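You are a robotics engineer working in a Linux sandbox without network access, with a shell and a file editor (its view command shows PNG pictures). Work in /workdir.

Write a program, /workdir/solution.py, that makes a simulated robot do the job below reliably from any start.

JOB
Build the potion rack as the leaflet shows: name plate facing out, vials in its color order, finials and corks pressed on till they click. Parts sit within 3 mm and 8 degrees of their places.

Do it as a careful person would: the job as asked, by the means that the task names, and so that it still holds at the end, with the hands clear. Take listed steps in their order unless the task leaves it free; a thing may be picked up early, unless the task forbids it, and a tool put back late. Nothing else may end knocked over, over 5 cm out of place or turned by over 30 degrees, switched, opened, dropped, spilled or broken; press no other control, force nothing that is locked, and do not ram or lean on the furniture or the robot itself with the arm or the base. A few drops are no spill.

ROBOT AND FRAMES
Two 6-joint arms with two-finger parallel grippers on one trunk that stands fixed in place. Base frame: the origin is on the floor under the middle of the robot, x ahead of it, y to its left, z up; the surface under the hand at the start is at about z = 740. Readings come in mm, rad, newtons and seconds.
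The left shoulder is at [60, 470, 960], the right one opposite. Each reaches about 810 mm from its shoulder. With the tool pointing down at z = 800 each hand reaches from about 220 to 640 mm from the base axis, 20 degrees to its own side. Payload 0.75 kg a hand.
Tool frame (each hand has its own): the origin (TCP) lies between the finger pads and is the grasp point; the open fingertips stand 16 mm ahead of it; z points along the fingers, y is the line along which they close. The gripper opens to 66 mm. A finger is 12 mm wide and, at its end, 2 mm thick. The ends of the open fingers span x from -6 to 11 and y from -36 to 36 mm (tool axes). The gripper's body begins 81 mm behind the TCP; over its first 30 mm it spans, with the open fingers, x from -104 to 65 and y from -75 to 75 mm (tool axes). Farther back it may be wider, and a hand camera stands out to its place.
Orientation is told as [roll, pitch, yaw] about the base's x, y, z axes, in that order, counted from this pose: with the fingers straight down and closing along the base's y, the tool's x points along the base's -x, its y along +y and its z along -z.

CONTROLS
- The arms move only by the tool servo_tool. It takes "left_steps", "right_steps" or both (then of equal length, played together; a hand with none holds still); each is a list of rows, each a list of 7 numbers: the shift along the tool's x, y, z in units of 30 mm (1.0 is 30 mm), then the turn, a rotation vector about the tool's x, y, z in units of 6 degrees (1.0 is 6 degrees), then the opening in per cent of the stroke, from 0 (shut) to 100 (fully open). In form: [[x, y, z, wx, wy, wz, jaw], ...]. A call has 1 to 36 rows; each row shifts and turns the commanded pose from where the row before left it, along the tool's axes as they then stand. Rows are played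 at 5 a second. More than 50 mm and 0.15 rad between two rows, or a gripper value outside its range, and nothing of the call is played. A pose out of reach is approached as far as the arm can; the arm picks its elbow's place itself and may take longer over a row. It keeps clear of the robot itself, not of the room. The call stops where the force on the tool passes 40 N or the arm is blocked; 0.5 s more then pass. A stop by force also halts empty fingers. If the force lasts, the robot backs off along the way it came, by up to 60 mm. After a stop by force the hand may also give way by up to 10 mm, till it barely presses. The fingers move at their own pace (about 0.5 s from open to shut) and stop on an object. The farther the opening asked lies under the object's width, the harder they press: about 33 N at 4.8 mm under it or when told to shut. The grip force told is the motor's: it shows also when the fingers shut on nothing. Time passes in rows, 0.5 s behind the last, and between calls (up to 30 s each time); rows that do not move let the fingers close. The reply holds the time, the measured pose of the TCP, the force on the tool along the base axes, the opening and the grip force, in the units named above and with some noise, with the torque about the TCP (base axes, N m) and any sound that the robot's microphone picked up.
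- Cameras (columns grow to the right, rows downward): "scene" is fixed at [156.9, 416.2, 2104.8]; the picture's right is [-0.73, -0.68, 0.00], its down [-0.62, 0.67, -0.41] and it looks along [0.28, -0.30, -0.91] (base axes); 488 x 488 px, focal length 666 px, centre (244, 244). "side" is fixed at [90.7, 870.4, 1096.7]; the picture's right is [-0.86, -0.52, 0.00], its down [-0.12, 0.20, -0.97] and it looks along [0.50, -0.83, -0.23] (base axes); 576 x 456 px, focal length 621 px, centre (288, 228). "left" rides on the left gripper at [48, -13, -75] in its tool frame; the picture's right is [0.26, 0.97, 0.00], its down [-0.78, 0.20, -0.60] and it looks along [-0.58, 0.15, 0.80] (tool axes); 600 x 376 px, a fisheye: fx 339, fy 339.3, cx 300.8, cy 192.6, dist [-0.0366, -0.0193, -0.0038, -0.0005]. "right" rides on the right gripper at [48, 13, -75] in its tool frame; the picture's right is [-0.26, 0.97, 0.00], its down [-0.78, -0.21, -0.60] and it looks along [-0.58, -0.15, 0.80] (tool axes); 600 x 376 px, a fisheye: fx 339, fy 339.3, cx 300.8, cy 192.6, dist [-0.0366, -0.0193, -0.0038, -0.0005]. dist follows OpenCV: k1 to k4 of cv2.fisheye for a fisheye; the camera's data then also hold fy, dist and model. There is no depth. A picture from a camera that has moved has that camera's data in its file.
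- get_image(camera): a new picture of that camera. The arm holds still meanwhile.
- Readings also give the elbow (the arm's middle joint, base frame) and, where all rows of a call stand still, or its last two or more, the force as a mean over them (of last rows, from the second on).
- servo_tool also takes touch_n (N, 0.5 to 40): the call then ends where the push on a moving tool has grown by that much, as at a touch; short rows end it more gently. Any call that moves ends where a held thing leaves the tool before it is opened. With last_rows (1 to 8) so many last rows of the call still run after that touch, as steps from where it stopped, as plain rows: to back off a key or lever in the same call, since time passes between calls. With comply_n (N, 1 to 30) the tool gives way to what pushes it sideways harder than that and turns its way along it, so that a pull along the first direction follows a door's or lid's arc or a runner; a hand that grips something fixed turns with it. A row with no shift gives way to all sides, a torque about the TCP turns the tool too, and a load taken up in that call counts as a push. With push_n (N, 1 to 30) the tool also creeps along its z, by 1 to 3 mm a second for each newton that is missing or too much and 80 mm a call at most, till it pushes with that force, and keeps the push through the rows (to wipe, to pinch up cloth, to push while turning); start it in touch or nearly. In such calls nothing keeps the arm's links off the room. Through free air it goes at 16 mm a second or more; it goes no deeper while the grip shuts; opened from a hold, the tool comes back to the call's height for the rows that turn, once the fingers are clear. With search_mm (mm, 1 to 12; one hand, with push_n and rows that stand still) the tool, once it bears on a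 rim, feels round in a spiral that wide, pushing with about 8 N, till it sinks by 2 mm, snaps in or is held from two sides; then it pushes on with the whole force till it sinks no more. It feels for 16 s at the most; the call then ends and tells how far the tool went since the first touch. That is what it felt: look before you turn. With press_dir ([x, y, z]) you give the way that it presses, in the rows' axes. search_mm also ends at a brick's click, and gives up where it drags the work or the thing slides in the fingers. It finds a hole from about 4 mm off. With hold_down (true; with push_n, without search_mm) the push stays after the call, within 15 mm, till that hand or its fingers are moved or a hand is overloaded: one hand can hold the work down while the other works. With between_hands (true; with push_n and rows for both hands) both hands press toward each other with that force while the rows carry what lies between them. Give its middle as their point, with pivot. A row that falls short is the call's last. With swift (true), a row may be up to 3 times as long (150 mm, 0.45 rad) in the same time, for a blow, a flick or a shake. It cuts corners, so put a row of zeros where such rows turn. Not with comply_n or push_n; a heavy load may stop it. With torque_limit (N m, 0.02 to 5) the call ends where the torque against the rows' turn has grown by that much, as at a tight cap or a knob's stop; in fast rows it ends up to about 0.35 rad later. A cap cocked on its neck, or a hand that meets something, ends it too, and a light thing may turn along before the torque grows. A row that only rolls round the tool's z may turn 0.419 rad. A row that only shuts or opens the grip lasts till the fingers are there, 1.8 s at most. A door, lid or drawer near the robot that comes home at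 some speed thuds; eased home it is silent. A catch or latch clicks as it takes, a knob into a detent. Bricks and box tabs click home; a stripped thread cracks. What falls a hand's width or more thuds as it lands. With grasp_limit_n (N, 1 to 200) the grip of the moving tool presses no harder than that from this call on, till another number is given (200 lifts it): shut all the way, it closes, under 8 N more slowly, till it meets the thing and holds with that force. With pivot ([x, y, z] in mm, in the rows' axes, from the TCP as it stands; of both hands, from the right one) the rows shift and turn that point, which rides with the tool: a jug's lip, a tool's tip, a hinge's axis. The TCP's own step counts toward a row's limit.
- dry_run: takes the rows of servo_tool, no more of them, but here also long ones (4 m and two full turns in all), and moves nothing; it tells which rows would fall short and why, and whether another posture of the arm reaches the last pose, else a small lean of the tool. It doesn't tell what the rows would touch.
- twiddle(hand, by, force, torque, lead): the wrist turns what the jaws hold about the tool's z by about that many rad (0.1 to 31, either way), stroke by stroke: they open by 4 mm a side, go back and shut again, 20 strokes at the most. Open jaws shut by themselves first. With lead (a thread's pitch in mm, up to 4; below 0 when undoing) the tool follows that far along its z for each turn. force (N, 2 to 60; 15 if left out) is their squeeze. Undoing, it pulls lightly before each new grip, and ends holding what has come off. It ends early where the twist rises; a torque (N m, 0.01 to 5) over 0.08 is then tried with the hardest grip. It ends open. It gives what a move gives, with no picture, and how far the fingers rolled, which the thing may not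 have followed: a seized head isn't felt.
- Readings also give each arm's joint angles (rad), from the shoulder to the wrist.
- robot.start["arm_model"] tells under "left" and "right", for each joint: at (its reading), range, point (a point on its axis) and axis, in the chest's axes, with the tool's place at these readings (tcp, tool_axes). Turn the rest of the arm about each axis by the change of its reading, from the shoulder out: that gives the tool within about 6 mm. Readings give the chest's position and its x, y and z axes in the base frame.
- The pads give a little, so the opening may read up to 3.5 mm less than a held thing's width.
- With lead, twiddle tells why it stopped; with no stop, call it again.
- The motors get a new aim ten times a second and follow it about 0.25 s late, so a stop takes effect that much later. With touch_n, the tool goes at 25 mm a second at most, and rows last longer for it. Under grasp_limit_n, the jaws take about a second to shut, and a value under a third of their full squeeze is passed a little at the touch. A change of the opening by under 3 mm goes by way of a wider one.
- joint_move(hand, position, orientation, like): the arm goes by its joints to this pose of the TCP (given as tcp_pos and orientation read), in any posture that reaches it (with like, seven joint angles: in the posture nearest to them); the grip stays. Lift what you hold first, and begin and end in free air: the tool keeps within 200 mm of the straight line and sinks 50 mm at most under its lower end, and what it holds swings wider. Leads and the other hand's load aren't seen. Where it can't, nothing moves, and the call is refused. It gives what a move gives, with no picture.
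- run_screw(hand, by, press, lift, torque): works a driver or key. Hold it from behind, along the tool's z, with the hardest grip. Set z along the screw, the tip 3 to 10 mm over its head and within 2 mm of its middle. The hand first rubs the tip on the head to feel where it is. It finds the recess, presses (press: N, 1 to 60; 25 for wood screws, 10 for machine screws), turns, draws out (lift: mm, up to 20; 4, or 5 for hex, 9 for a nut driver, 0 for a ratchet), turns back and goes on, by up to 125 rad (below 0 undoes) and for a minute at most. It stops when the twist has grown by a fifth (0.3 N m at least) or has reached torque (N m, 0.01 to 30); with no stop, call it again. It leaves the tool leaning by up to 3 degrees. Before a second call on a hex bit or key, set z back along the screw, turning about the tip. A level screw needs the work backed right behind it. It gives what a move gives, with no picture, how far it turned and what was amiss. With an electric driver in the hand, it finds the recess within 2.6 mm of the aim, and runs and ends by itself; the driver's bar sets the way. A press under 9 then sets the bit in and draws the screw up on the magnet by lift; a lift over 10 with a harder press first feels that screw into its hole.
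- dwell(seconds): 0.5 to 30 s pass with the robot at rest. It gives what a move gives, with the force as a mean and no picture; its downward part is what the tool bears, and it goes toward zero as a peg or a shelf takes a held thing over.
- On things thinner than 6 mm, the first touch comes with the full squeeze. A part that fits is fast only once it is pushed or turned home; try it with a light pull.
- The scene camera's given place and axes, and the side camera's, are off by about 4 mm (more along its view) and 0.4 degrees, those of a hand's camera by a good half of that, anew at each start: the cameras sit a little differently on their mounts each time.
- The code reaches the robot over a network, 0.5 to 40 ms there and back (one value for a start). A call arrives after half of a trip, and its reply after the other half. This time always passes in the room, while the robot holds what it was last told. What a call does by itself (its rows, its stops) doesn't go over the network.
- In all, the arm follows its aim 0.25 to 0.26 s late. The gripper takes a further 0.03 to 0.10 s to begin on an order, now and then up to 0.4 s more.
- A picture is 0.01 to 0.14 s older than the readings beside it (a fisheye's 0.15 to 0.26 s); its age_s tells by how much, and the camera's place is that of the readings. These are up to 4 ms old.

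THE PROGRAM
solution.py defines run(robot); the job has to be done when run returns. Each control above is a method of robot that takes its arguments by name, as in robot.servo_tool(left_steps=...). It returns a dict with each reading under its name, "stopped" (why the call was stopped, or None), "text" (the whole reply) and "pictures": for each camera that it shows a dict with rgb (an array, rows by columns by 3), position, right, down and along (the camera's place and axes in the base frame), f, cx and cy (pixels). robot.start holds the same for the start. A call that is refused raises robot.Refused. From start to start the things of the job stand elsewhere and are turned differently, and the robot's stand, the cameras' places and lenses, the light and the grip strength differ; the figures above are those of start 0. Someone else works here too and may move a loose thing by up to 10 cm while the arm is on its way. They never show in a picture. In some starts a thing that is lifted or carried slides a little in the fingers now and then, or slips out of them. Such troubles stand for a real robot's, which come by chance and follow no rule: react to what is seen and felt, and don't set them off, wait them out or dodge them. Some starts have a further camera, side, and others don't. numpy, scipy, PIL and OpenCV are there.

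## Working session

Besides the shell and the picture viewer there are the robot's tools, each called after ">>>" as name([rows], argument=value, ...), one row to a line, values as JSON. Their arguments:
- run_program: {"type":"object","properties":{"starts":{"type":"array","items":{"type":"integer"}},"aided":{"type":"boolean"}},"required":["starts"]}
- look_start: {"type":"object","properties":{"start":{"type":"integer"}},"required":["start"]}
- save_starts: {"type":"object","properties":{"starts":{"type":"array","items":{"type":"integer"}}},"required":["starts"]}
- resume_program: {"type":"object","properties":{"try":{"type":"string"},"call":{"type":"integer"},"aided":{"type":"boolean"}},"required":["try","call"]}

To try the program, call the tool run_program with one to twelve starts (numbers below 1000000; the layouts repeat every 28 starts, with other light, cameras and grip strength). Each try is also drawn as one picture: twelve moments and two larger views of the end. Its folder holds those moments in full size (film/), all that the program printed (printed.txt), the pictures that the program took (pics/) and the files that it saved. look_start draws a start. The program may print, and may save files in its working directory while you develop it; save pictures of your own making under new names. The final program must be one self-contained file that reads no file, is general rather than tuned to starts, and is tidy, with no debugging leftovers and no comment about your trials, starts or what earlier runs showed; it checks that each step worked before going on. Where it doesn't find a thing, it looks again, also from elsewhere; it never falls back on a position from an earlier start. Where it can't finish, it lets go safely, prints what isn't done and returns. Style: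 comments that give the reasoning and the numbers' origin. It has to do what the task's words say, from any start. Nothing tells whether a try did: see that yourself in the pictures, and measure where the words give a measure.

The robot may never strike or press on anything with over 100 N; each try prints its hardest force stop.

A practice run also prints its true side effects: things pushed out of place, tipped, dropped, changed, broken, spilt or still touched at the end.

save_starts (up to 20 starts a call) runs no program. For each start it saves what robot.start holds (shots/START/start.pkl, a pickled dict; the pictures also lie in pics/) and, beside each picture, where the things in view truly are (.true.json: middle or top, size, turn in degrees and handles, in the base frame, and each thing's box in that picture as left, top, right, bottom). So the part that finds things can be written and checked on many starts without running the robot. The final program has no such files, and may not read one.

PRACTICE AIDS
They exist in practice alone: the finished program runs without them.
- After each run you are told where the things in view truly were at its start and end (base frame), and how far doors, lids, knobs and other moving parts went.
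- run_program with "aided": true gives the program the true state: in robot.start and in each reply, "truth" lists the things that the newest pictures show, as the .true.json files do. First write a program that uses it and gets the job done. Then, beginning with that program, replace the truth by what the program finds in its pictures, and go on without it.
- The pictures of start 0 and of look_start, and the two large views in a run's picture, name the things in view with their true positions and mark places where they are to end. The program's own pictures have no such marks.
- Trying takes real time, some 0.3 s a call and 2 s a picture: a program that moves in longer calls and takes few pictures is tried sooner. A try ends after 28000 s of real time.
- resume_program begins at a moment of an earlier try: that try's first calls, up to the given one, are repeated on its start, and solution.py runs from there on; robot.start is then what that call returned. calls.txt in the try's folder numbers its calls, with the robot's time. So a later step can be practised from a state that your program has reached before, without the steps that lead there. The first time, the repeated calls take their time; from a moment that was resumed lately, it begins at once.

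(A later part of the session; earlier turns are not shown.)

View /workdir/tmp/a.png

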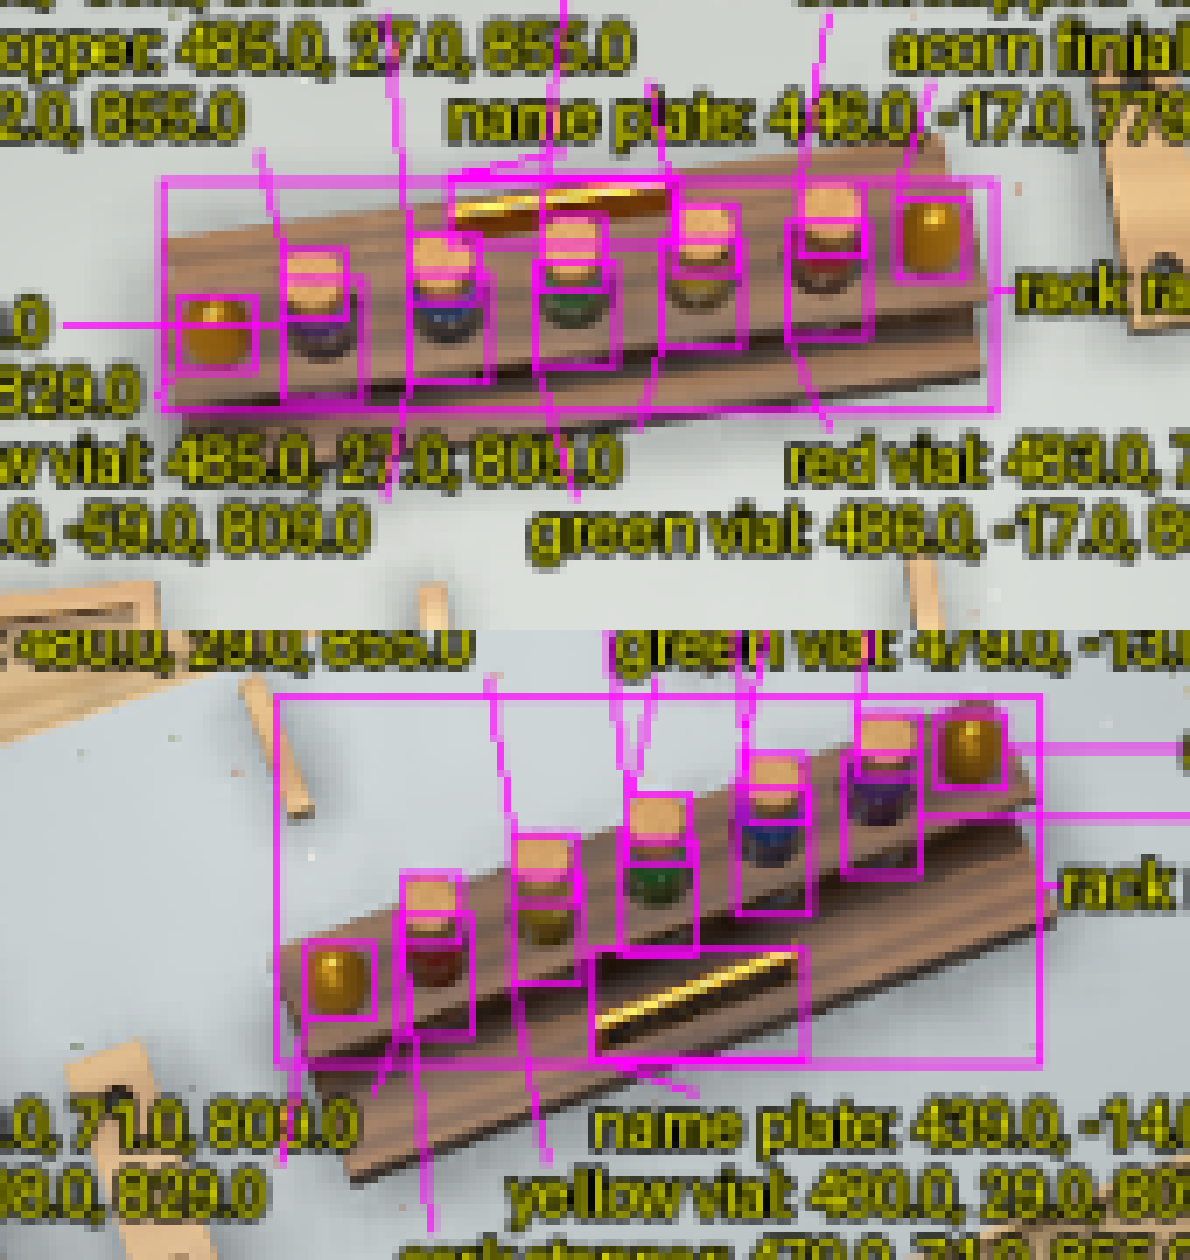

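```bash
cd /workdir && wc -l src/*.py dev/*.py && cat dev/hooks.py
```

```text
   103 src/00_head.py
   216 src/10_shapes.py
   118 src/20_kit.py
   234 src/30_vision.py
   255 src/35_find.py
   331 src/40_arm.py
   259 src/50_cell.py
   205 src/60_plan.py
   401 src/70_job.py
    39 dev/base0.py
    25 dev/e1.py
    24 dev/e2.py
    15 dev/e20.py
    14 dev/e3.py
    24 dev/e4.py
    27 dev/e5.py
    16 dev/e6.py
   106 dev/hooks.py
    14 dev/kin0.py
    88 dev/log.py
   130 dev/track0.py
  2644 total
# ---- dev hooks: logging, state dumps, resume
import pickle,time,os,traceback,sys
np.set_printoptions(precision=2,suppress=True,linewidth=200)
CFG=dict(steps=None,resume=None,stop=None); CFG.update(globals().get('DEV',{}))
class Spy:
    def __init__(s,robot,n=0): s.r=robot; s.start=robot.start; s.Refused=robot.Refused; s.n=n; s.real=0; s.t=0; s.truth=robot.start.get('truth')
    def __getattr__(s,name):
        if name.startswith('__'): raise AttributeError(name)
        def call(**k):
            t=time.time(); r=getattr(s.r,name)(**k); s.n+=1; s.real+=time.time()-t; s.t=r.get('t',s.t)
            if r.get('truth'): s.truth=r['truth']
            x=[l for l in r['text'].split('\n') if l and not l.startswith(('left','right','chest','t:'))]
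            if x and name!='get_image': note('TEXT',' | '.join(x)[:300])
            pickle.dump(dict(n=s.n,name=name,args=k,r={a:b for a,b in r.items() if a!='pictures'}),F['calls'])
            if name=='servo_tool' and 'cell' in F:
                for a in F['cell'].arms:
                    if a.side+'_steps' not in k and norm(np.subtract(r[a.side+'_tcp_pos'],a.read[:3,3]))>4: note('NUDGED',a.side,np.subtract(r[a.side+'_tcp_pos'],a.read[:3,3]))
            return r
        return call
F={}; ALL_STEPS=list(STEPS.values())
def fmt(a):
    if isinstance(a,np.ndarray) and a.shape==(6,): return '[%.1f %.1f %.1f | %.1f %.1f %.1f]'%(*a[:3],*a[3:]/DEG)
    if isinstance(a,(list,np.ndarray)) and np.shape(a)==(3,) and not isinstance(a[0],str): return '[%.1f %.1f %.1f]'%tuple(a)
    return '%.2f'%a if isinstance(a,float) else str(a)
def brief(t): return (t.kind,t.T)
def note(*a,fit=None):
    if 'log' not in F: return
    s=' '.join(map(fmt,a))
    if fit:
        s+=' fit#%d %s share %.2f n %d %s'%(F['nfit'],[getattr(v,'n',0) for v in fit.views],fit.share,fit.count,fmt(fit.step)); F['nfit']+=1
        pickle.dump(dict(tag=a[0],views=[dict(n=v.n,side=v.side,T=v.T,own=[brief(t) for t in v.own],opening=v.opening) for v in fit.views],movers=[brief(t) for t in fit.movers],scenery=[brief(t) for t in fit.scenery if t not in FIXTURES and t not in BASKETS],openings=[b.opening for b in F['cell'].arms],pivot=fit.pivot,cov=fit.cov,step=fit.step),F['fits']); F['fits'].flush()
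    if a[0]=='measure' and fit: s+=' in hand '+fmt((inverse(F['arm']().tool())@fit.M@fit.movers[0].T)[:3,3])
    if a[0] in('is','left','confirm','gripped','set') and F['spy'].truth and F.get('kind'):
        c=F['cell']; p=F['part']() or fit and fit.movers[0].at(fit.M@fit.movers[0].T); O=-c.base[:3,3]; F['O']=np.array([np.round((O[0]-30)/50)*50+30,np.round((O[1]-35)/50)*50+35,0])
        if p:
            t=min([t for t in F['spy'].truth if p.kind in t['name']] or F['spy'].truth,key=lambda t:norm(np.array(t['centre'])-F['O']-p.centre)); s+=' | est-true %s tilt %d'%(fmt(p.centre-np.array(t['centre'])+F['O']),t['tilt'])
    print('%4d %5.0f %s'%(F['spy'].n,F['spy'].t,s),file=F['log'],flush=True)
_look=Arm.look
def look(self,rack,scenery):
    before=self.tool(); R0=rack.T; v=_look(self,rack,scenery); a,b=v.fits; v.n=F['spy'].n; v.side=self.side; v.opening=self.opening
    d=difference(self.tool(),before)
    if not v.sure or norm(d[:3])>2.5 or norm(rack.T[:3,3]-R0[:3,3])>1 or any(f.count>40 and f.share<.7 for f in v.fits): note('  look',self.side,'board %.2f n %d rack %.2f n %d'%(a.share,a.count,b.share,b.count),d,'slid',rack.T[:3,3]-R0[:3,3])
    pickle.dump(dict(n=v.n,side=v.side,T=v.T,own=[brief(t) for t in v.own],opening=v.opening,errors=self.errors,q=self.q,share=a.share,count=a.count,rshare=b.share,rcount=b.count,rack=rack.T),F['views']); F['views'].flush()
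    return v
Arm.look=look
def tilt_of(T): return '%s h%d t%d'%(fmt(T[:3,3]),np.arctan2(T[1,2],T[0,2])/DEG,np.arccos(-T[2,2])/DEG)
def dump(cell):
    arms=[{k:(brief(v) if k=='load' and v else v) for k,v in a.__dict__.items() if k not in('robot','reply','other','leg')} for a in cell.arms]
    pickle.dump(dict(n=F['spy'].n,base=cell.base,shunned=cell.shunned,arms=arms,leaflet=[t.T for t in cell.furniture if t.kind=='leaflet'],rack=(cell.rack.T,cell.rack.doubt,[brief(t) for t in cell.rack.built]),**{k:[brief(t) for t in getattr(cell,k)] for k in('loose','lost')}),F['states']); F['states'].flush()
def unpickle(f):
    f=open(f,'rb')
    while True:
        try: yield pickle.load(f)
        except (EOFError,pickle.UnpicklingError): return
def restore(st,robot=None):
    K={**ROUND,'rail':RAIL,'plate':PLATE}; cell=Cell.__new__(Cell); cell.robot=robot; cell.base=st['base']; cell.arms=[]; cell.shunned=st.get('shunned',[]); cell.surveys=1
    for d in st['arms']:
        a=Arm.__new__(Arm); a.__dict__.update(d); a.robot=robot; a.load=d['load'] and K[d['load'][0]].at(d['load'][1]); cell.arms.append(a)
    for a in cell.arms:
        if not hasattr(a,'offset'):
            m=np.array((47.7,-12.6*a.sign,-74.9)); d=a.nominal_mount[:3,3]-m; a.offset=FINGERS_DOWN@d; a.nominal_mount=shifted(a.nominal_mount,-d); a.errors[9:12]+=d; a.sounds=[]
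            a.doubt[:9,:9]+=np.diag([(.2*DEG)**2]*6+[4]*3)
    cell.arms[0].other,cell.arms[1].other=cell.arms[::-1]
    cell.furniture=[*BASKETS,TRUNK.at(cell.base),*[LEAFLET.at(T) for T in st['leaflet']]]
    for k in('loose','lost'): setattr(cell,k,[K[kind].at(T) if T[2,3] else K[kind] for kind,T in st[k]])
    cell.rack=Rack(); cell.rack.T,cell.rack.doubt,b=st['rack']; cell.rack.built=[[s.part for S in ALL_STEPS for s in S if s.part.kind==kind and norm(s.part.T[:3,3]-T[:3,3])<8][0] for kind,T in b]
    return cell
_plan=plan
def plan(cell,parts,seats):
    dump(cell); t=time.process_time()
    if CFG['stop'] and CFG['stop'](cell): raise SystemExit
    leg=_plan(cell,parts,seats)
    if not leg: note('== NO PLAN',*[x for p in parts for x in(p.kind,p.centre,p.axis)]); return leg
    F['arm']=lambda:leg.arm; F['kind']=leg.part.kind; F['part']=lambda: leg.arm.held if leg.arm.load else None
    note('== PLAN',leg.part.kind,leg.part.centre,'tilt %d'%(angle_between(leg.part.axis,UP)/DEG),leg.arm.side,'cost %.1f'%leg.cost,'pick',tilt_of(leg.pick),'put',tilt_of(leg.put),'SEAT' if leg.site.seat else 'spot','%.1fs'%(time.process_time()-t))
    return leg
_recover=recover
def trouble(e):
    note('!! SETBACK',e); F['setbacks']=F.get('setbacks',0)+1
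    if F['setbacks']>CFG.get('setbacks',3): raise SystemExit
def recover(cell):
    _recover(cell); note('   recovered; lost',[t.kind for t in cell.lost])
_Cell=Cell.__init__
def init(self,*a): _Cell(self,*a); F['cell']=self
Cell.__init__=init
_run=run
def run(robot):
    t0=time.time(); r=CFG['resume']
    F.update(log=open('log.txt','w'),nfit=0,spy=Spy(robot,r[1] if r else 0),**{k:open(k+'.pkl','wb') for k in('fits','views','states','calls')})
    if CFG['steps']:
        for k in list(STEPS):
            if not any(w in k for w in CFG['steps']): del STEPS[k]
    try:
        if r:
            F['cell']=cell=restore([s for s in unpickle(f'/workdir/runs/{r[0]}/states.pkl') if s['n']==r[1]][0],F['spy'])
            for a in cell.arms: a.note(robot.start)
            cell.arms[0].sounds=cell.arms[1].sounds; build(cell); free_hands(cell)
            for arm in cell.arms: cell.park(arm)
        else: _run(F['spy'])
    except SystemExit: print('exit')
    except Exception: traceback.print_exc(file=sys.stdout)
    finally:
        if 'cell' in F: dump(F['cell']); print('built',len(F['cell'].rack.built),end=' ')
        print('calls',F['spy'].n,'sim %d real %d (robot %d) cpu %d'%(F['spy'].t,time.time()-t0,F['spy'].real,time.process_time()))
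        for f in F.values():
            if hasattr(type(f),'close'): f.close()
```

```bash
cd /workdir && cat src/70_job.py
```

```text
# ---------------------------------------------------------------------------------------------
# The job
# ---------------------------------------------------------------------------------------------

# A hole that a part has to find, or a tenon that it has to get onto: the part is then `height` over
# its place. `tip` is the point of the part that goes in, `roll` a tilt that keeps its other end clear,
# and `lean` how it leans into the hole (degrees along x and y; with a chamfer it needs none).
Gate = collections.namedtuple('Gate', 'height lean tip roll', defaults=((0, 0), (0, 0, 0), 0))
# A part in its place on the rack. `within` is how near it is brought to a gate before it is let
# down (mm and degrees), `clicks` that it snaps on.
Seat = collections.namedtuple('Seat', 'part gates within clicks', defaults=((0.6, 0.6, 2, 1.5, 1.5, 20), False))
STEPS = {
    'name plate': [Seat(PLATE.at(pose((SLOT_X, 0, BASE_Z - 7.5))), [Gate(7.5, (9, 5))], (1.2, 1.2, 2, 2, 2, 0.7))],
    'posts': [Seat(POST.at(pose((0, y, BASE_Z - 11))), [Gate(11)]) for y in POST_Y],
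    'rail': [Seat(RAIL.at(pose((0, 0, 806))), [Gate(18, tip=(0, y, 0), roll=-2.2 * DEG) for y in POST_Y],
                  (0.6, 0.6, 1.5, 0.5, 2, 0.7))],
    'finials': [Seat(FINIAL.at(pose((0, y, 814))), [Gate(10)], clicks=True) for y in POST_Y],
    **{f'{name} vial': [Seat(vial.at(pose((0, y, BASE_Z - 3))), [Gate(48, (5, 5)), Gate(3)])]
       for (name, vial), y in zip(VIALS.items(), SEAT_Y)},
    'corks': [Seat(STOPPER.at(pose((0, y, 844))), [Gate(10)], clicks=True) for y in SEAT_Y]}
HOVER = 4.0         # over a gate: trimming the pose makes the hand jump by up to 2 mm


def nearest(part, T):
    """Of the poses that are as good as T for this part, the one nearest to its present pose."""
    return pose(T[:3, 3], turn_onto(part.axis, T[:3, 2]) @ part.T[:3, :3]) if part.kind in ROUND else T


def still_holds(arm):
    """The opening reads 1.7 mm less than what is between the pads."""
    width = holds(arm.load.kind).width
    return abs(arm.opening + 1.7 - width) < max(3, width / 5)


def confirm(cell, part, view):
    """The part's pose from close by. Whatever the view shows to be gone from its place is lost."""
    for other in [t for t in cell.loose if t.kind in ROUND and norm(t.centre - part.centre) < 160]:
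        if cell.missing(other, [view]):
            cell.lose(other)
            raise Setback(f'the {other.kind} is no longer where it was')
    # The survey is good to 0.7 mm, but what lies may have rolled since.
    covs = [spread((mm, mm, 0.2), (0, 0, (part.kind not in ROUND) * mm / 2 * DEG)) if abs(part.axis[2]) > 0.999
            else spread((mm, mm, 0.7), (1 + mm) * DEG) for mm in (0.7, 2.5)]
    fit = careful_fit([view], part, cell.things(part), part.centre, covs, 1.8)
    note('confirm', part.kind, fit=fit)    #dev
    if fit.count and fit.share < (0.15 if part.kind in ROUND else 0.3):
        cell.lose(part)
        raise Setback(f'the {part.kind} is no longer where it was')
    return part.at(fit.M @ part.T)


def pick(cell, leg):
    arm, way = leg.arm, holds(leg.part.kind)
    # From 55 mm back along the fingers the camera sees the part best; by the trunk it has to do from above.
    back = leg.pick @ pose((0, 0, -55))
    cell.move(arm, back if cell.route(arm, back, FULL_OPENING) else shifted(leg.pick, 30 * UP), way.opening, descend=False)
    part = confirm(cell, leg.part, cell.look(arm))
    T = part.T @ inverse(leg.part.T) @ leg.pick
    cell.move(arm, T)
    arm.settle(T, PAD, (1.5, 1.5, 1.5, 3, 3, 3), tries=3)
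    note('at', difference(arm.tool(), T))    #dev
    if norm(apply(arm.tool(), PAD) - apply(T, PAD)) > 5:
        raise Setback(f"the hand doesn't get to the {part.kind}")
    G = inverse(arm.tool()) @ part.T
    arm.grip(0)
    # The fingers centre the part between them, and line it up with the pads.
    G = shifted(G, (0, -(G @ inverse(part.T) @ T)[1, 3], 0))
    G = motion(np.r_[0, 0, 0, rot_vector(turn_onto(G[:3, 2], G[:3, 2] * (1, 0, 1)))], PAD) @ G
    arm.load, arm.leg = part.at(G), leg
    cell.loose.remove(leg.part)
    note('gripped', arm.opening)    #dev
    if not still_holds(arm):
        raise Setback(f'the {part.kind} was not caught')


def foot(part):
    """Points round the lower end of a part, where it is to go in."""
    shell = part.shapes[0].shell(8)
    shell = apply(part.T, shell[np.argsort(apply(part.T, shell)[:, 2])[:max(len(shell) // 3, 20)]])
    return shell[::len(shell) // 16]


def measure(cell, arm, need=0.4):
    """Correct where the load is, by pictures from both hands, till that is good to `need` mm.

    It may slide and pivot between the pads at any time, but across them it stays as it was."""
    own = cell.look(arm)
    own.own = own.own[:1]
    tool, held = arm.tool(), arm.held
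    axes, points, views = np.kron(np.eye(2), tool[:3, :3]), foot(held), []
    covs = [axes @ spread((slide, 0.5, slide), np.array([0.8, pivot, 0.8]) * DEG) @ axes.T
            for slide, pivot in ((2.5, 4), (6, 10))]
    info = np.linalg.inv(covs[0][:3, :3])
    # From the hand that holds it, a vial is seen so steeply that its glass mirrors more than it shows.
    for view in [own] * (held.kind not in VIALS) + [None, None]:
        if view is None:
            doubt = np.linalg.inv(info)
            if np.diag(doubt).max() < need ** 2 or not cell.vantage(arm.other, points, doubt) and views:
                break
            view = cell.look(arm.other).moved(tool @ inverse(arm.tool()))       # as before the hand crept on
        if view.sure and view.inside(view.project(points)).mean() > 0.5:
            views.append(view)
            info = info + sight_info(points.mean(0) - view.eye)
    scenery = [*cell.things(), hand(round(arm.opening)).at(tool)]
    fit = views and careful_fit(views, held, scenery, apply(tool, PAD), covs, 1.1)
    note('measure', held.kind, len(views), fit=fit)    #dev
    if not fit or fit.share < 0.3:
        raise Setback(f"the {held.kind} can't be seen in the hand")
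    arm.load = arm.load.at(inverse(tool) @ fit.M @ held.T)


def tool_for(arm, T, over=0.0):
    """The tool's pose that has the load so far over the pose T."""
    return shifted(nearest(arm.held, T), over * UP) @ inverse(arm.load.T)


def lowest(part):
    return apply(part.T, part.shapes[0].shell(8))[:, 2].min()


def over(part, gate, place):
    """Where the part's tip is from the gate's mouth; of a part that leans in, the lowest edge counts."""
    tip = apply(part.T, gate.tip)
    if any(gate.lean):
        tip[2] = lowest(part)
    return tip - apply(place, gate.tip) - gate.height * UP


def through(at, depth=1.5):
    """Whether a tip at this offset from a gate is in it. The rail sways on its posts, by up to 8 mm."""
    return at[2] < -depth and norm(at[:2]) < min(4 - at[2], 12)


def enter(arm, gate, place, within, sense):
    """Get the load through a gate; tells whether it went in.

    The holes leave about half a millimetre, less than the arm can aim. So a part without a chamfer
    leans, touches down short of the hole and slides on: its leading edge dips in and is caught by
    the far side.
    """
    tip = apply(arm.load.T, gate.tip)
    sweep, slant = arm.slopes(tip)[:3, :2].T
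    slant, sense = slant / slant[2], sense * np.sign(sweep[0])
    way, short = sense * unit(sweep), 2.5 * any(gate.lean)
    turn = np.cross(UP, way * (*gate.lean, 0)) * DEG + (gate.roll, 0, 0)
    start = motion(np.r_[-short * way, turn], apply(place, gate.tip)) @ place
    T = shifted(start, HOVER * slant - over(arm.load.at(start), gate, place)[2] * UP) @ inverse(arm.load.T)
    lifted = shifted(arm.tool(), max(1 - over(arm.held, gate, place)[2], 0) * UP)
    arm.follow(arm.line(lifted) + arm.line(T, lifted), speed=8)
    left = arm.settle(T, tip, np.multiply(within, 1.5 if short else 1), slant, tries=8)
    note('hover', '%.1f' % left, difference(arm.tool() @ pose(tip), T @ pose(tip)))    #dev

    def sunk():
        return through(over(arm.held, gate, place), 2)

    # The arm presses with 0.8 N for each mm down, and 0.3 N for each mm aside.
    down = over(arm.held, gate, place)[2] + 3
    if short:
        for aside in (10, 17, 24):
            arm.feel(tip, [(0, down, 4)] * (aside == 10) + [(sense * aside, down, 4), (sense * aside, down, 1)])
            note('slid', over(arm.held, gate, place), arm.reply[arm.side + '_ft_force'])    #dev
            down = 3
            if over(arm.held, gate, place) @ way > -0.3 or sunk():
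                break
        aside = 3 * sense * (over(arm.held, gate, place) @ way < 2)
        arm.feel(tip, [(aside, 3, 1), (0.7 * aside, 6, 3)])
    else:
        arm.feel(tip, [(0, down + 1.5, 4), (0, down + 1.5, 1)])
        if not sunk():      # on the chamfer, held by friction
            note('stuck', over(arm.held, gate, place), arm.reply[arm.side + '_ft_force'])    #dev
            arm.feel(tip, [(8, 4, 2), (-8, 4, 3), (0, 5, 2)])
    note('dip', over(arm.held, gate, place), arm.reply[arm.side + '_ft_force'], sunk())    #dev
    return sunk()


def push_home(arm, seat, place):
    """Upright, down to the seat, and on till it clicks if it is to.
    A part that leans keeps its low edge against the wall meanwhile, so that its high edge clears."""
    held, tip = arm.held, arm.load.T[:3, 3]
    aside = np.clip(held.axis / (2 * DEG), -1, 1) * (1.5, 1.5, 0) * any(seat.gates[0].lean)
    T = tool_for(arm, shifted(place, aside / 2))
    above = np.r_[place[:2, 3], max(held.T[2, 3], place[2, 3] + 1)] + aside
    poses = [shifted(arm.tool(), above - held.T[:3, 3]), tool_for(arm, pose(above - UP, place[:3, :3])), T]
    arm.follow([q for a, b in itertools.pairwise([arm.tool(), *poses]) for q in arm.line(b, a)], speed=5)
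    note('down', difference(arm.tool() @ pose(tip), T @ pose(tip)), arm.reply[arm.side + '_ft_force'])    #dev
    for force in (3, 7, 12, 18) if seat.clicks else (3,):
        if not arm.snapped and arm.held.T[2, 3] > place[2, 3] - 5:
            arm.press(T, tip, force)
            note('press', force, difference(arm.tool() @ pose(tip), T @ pose(tip)), arm.reply[arm.side + '_ft_force'])    #dev


def sits(part, place, mm, degrees):
    miss = difference(part.T, nearest(part, place))
    return norm(miss[:3]) < mm and norm(miss[3:]) < degrees * DEG


def entered(cell, part, seat):
    """Whether the part has gone into its seat, if not all the way."""
    place, first = cell.rack.placed(seat.part).T, seat.gates[0].height
    offsets = [over(part, gate, place) for gate in seat.gates if gate.height == first]
    return sits(part, place, first + 5, 15) and all(map(through, offsets))


def insert(cell, arm, seat):
    """From over the seat: measure, go through the next gate and push home, till the load sits.
    A part that clicks is pressed only once in one hold: if that fails, the hold is at fault."""
    for attempt in range(4 + 4 * len(seat.gates)):
        measure(cell, arm)
        place = nearest(arm.held, cell.rack.placed(seat.part).T)
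        ahead = [gate for gate in seat.gates if not through(over(arm.held, gate, place))]
        note('is', difference(arm.held.T, place), 'rack', difference(cell.rack.T, np.eye(4)))    #dev
        if not ahead and not seat.clicks and arm.held.T[2, 3] < place[2, 3] + 1.3:
            return
        T = tool_for(arm, place)
        if reserve(arm.joints(T)) < -0.1 or room(T[None], arm.opening, cell.things(), 5) < -1.5:
            raise Setback(f'the {seat.part.kind} has slipped too far in the fingers')
        # Slides go the way that pushes the rack back to where it was, and every other one the other way.
        sense = (-1) ** attempt * (1 if cell.rack.T[0, 3] < 0 else -1)
        cell.rack.pushed()
        if not ahead or enter(arm, ahead[0], place, seat.within, sense) and ahead[0].tip == ahead[-1].tip:
            push_home(arm, seat, place)
            arm.relax()
            if seat.clicks:
                return
    raise Setback(f"the {seat.part.kind} doesn't go in")


def let_go(cell, arm):
    part, arm.load = arm.held, None
    cell.loose.append(part)
    arm.grip(holds(part.kind).opening)
    return part


def set_down(cell, arm, T, tool):
    """Leave the load at the pose T, with the tool at about that pose."""
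    cell.move(arm, tool, descend=False)
    cell.move(arm, tool_for(arm, T, 2 * HOVER))
    with contextlib.suppress(Setback):      # the hold is known to 2 or 3 mm without it
        measure(cell, arm, need=2.0)
    note('is', difference(arm.held.T, nearest(arm.held, T)))    #dev
    tool = tool_for(arm, T)
    arm.follow(arm.line(shifted(tool, HOVER * UP)), speed=6)
    arm.follow(arm.line(shifted(tool, -1.5 * UP)), speed=4)
    arm.relax()
    note('set', difference(arm.tool(), tool), arm.reply[arm.side + '_ft_force'])    #dev
    let_go(cell, arm)
    cell.rise(arm)


def inspect(cell, seat):
    """The seat's part as the hands see it after letting go; if they don't, they look from elsewhere."""
    for again in (0, 1):
        views = cell.look_round(cell.rack.placed(seat.part).centre) if again else [cell.look(a) for a in cell.arms]
        part = cell.rack.placed(seat.part)
        others = [t for t in cell.things() if t.kind != part.kind or norm(t.centre - part.centre) > 15]
        hands = [t for arm in cell.arms for t in arm.things] * (not again)
        cov = spread((0.7, 0.7, 2), 0.7 / part.radius) * (1 + 8 * again)
        fit = Fit(views, [part], others + hands, part.centre, cov) if views else None
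        note('left', part.kind, 'rack', difference(cell.rack.T, np.eye(4)), fit=fit)    #dev
        if fit and fit.share > 0.3 + 0.2 * again:
            return part.at(fit.M @ part.T)
    return None


def carry(cell, leg):
    """One leg: take a part, and put it in its seat or down on the way there."""
    arm, seat, place = leg.arm, leg.site.seat, leg.site.part.T
    pick(cell, leg)
    if not seat:
        set_down(cell, arm, place, leg.put)
        return
    if not entered(cell, arm.held, seat):
        cell.move(arm, shifted(leg.put, seat.gates[0].height * UP), descend=False)
        cell.move(arm, tool_for(arm, place, seat.gates[0].height + 3 * HOVER))
        arm.sounds.append('nothing yet')
    insert(cell, arm, seat)
    part = let_go(cell, arm)
    cell.rise(arm)
    cell.rack.pushed()
    seen = inspect(cell, seat)
    if not seen:
        cell.lose(part)
        raise Setback(f"the {part.kind} isn't seen in its place")
    cell.loose.remove(part)
    # Pictures of a part in the rack are good to 1 mm and 3 degrees.
    if not sits(seen, cell.rack.placed(seat.part).T, 3.5, 7) or seat.clicks and not arm.snapped:
        cell.loose.append(seen)
        raise Setback(f"the {part.kind} isn't home yet")
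    cell.rack.built.append(seat.part)


def put_aside(cell, leg):
    """Set the load down on a free spot that suits its hold, or else where it was taken."""
    sites = [site for lying in (False, True) if leg.part.kind in ROUND
             for site in stopovers(cell, leg.part, cell.things(), lying) if np.isfinite(site.costs[leg.hold])]
    sites.sort(key=lambda site: site.costs[leg.hold])
    for T, tool in [(site.part.T, site.tools[leg.hold]) for site in sites[:2]] + [(leg.part.T, leg.pick)]:
        if leg.arm.load and still_holds(leg.arm):
            with contextlib.suppress(Setback):
                set_down(cell, leg.arm, T, tool)


def free_hands(cell):
    """Get both hands empty and up. What has entered its seat is left there: it may be wedged, and
    would then take the whole rack along."""
    for arm in cell.arms:
        if arm.load and not (arm.leg.site.seat and entered(cell, arm.held, arm.leg.site.seat)):
            put_aside(cell, arm.leg)
        if arm.load:
            slipped = not still_holds(arm)
            part = let_go(cell, arm)
            if slipped:
                cell.lose(part)
        cell.rise(arm)


def recover(cell):
    free_hands(cell)
    for part in list(cell.lost):
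        if part in cell.lost and part not in ROUND_PARTS:       # these have never been seen
            cell.search(part.centre)


def next_leg(cell, seats):
    kind = seats[0].part.kind
    if not any(part.kind == kind for part in cell.loose):
        cell.survey()
    parts = [part for part in cell.loose if part.kind == kind]
    if not parts:
        raise Setback(f"the {kind} can't be found")
    for part, seat in itertools.product(parts, seats):
        if entered(cell, part, seat):       # it only needs pressing home
            parts, seats = [part], [seat]
    coming = [seat.part for left in undone(cell).values() for seat in left]
    leg = rescue(cell, coming) or plan(cell, parts, seats)
    if not leg:
        for part in parts:      # it may not lie as it seemed to
            cell.lose(part)
        raise Setback(f'no way to bring the {kind} to its place')
    return leg


def undone(cell):
    """The steps that have empty seats, with these, in the leaflet's order."""
    steps = ((name, [seat for seat in seats if seat.part not in cell.rack.built]) for name, seats in STEPS.items())
    return {name: seats for name, seats in steps if seats}


def review(cell):
    """Look at the finished rack from three sides. A part that is clearly gone from it is lost."""
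    rack = cell.rack
    views = cell.look_round(apply(rack.T, (0, 0, 830)))
    for part in list(rack.built):
        rack.built.remove(part)
        if part.kind in ROUND: note('review', part.kind, *Hunt(part, views, cell.things()).agreement(rack.placed(part)))    #dev
        if part.kind in ROUND and views and cell.missing(rack.placed(part), views):
            cell.lost.append(rack.placed(part))
        else:
            rack.built.append(part)
    if undone(cell):
        raise Setback('a part has come off the rack')


def build(cell):
    """One leg after another. The job is given up after seven setbacks with the same part."""
    setbacks, troubled = collections.Counter(), False
    for _ in range(100):        # a smooth job takes 16 to 24 legs
        name, seats = next(iter(undone(cell).items()), ('last look', []))
        leg = None
        try:
            if troubled:
                recover(cell)
            if not seats:
                return review(cell)
            troubled, leg = False, next_leg(cell, seats)
            carry(cell, leg)
        except Setback as setback:
            print(f'{name}: {setback}')
            trouble(setback)    #dev
            troubled = True
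            cell.shunned += [leg.pick, leg.put] if leg else []
            setbacks[name, len(seats)] += 1
            if setbacks[name, len(seats)] >= 7:
                return


def run(robot):
    cell = Cell(robot)
    try:
        cell.locate()
        cell.survey()
        build(cell)
        free_hands(cell)
        for arm in cell.arms:
            cell.park(arm)
    except Setback as setback:
        print(setback)
    print('Not done: ' + ', '.join(undone(cell)) if undone(cell) else 'The rack is built.')
```

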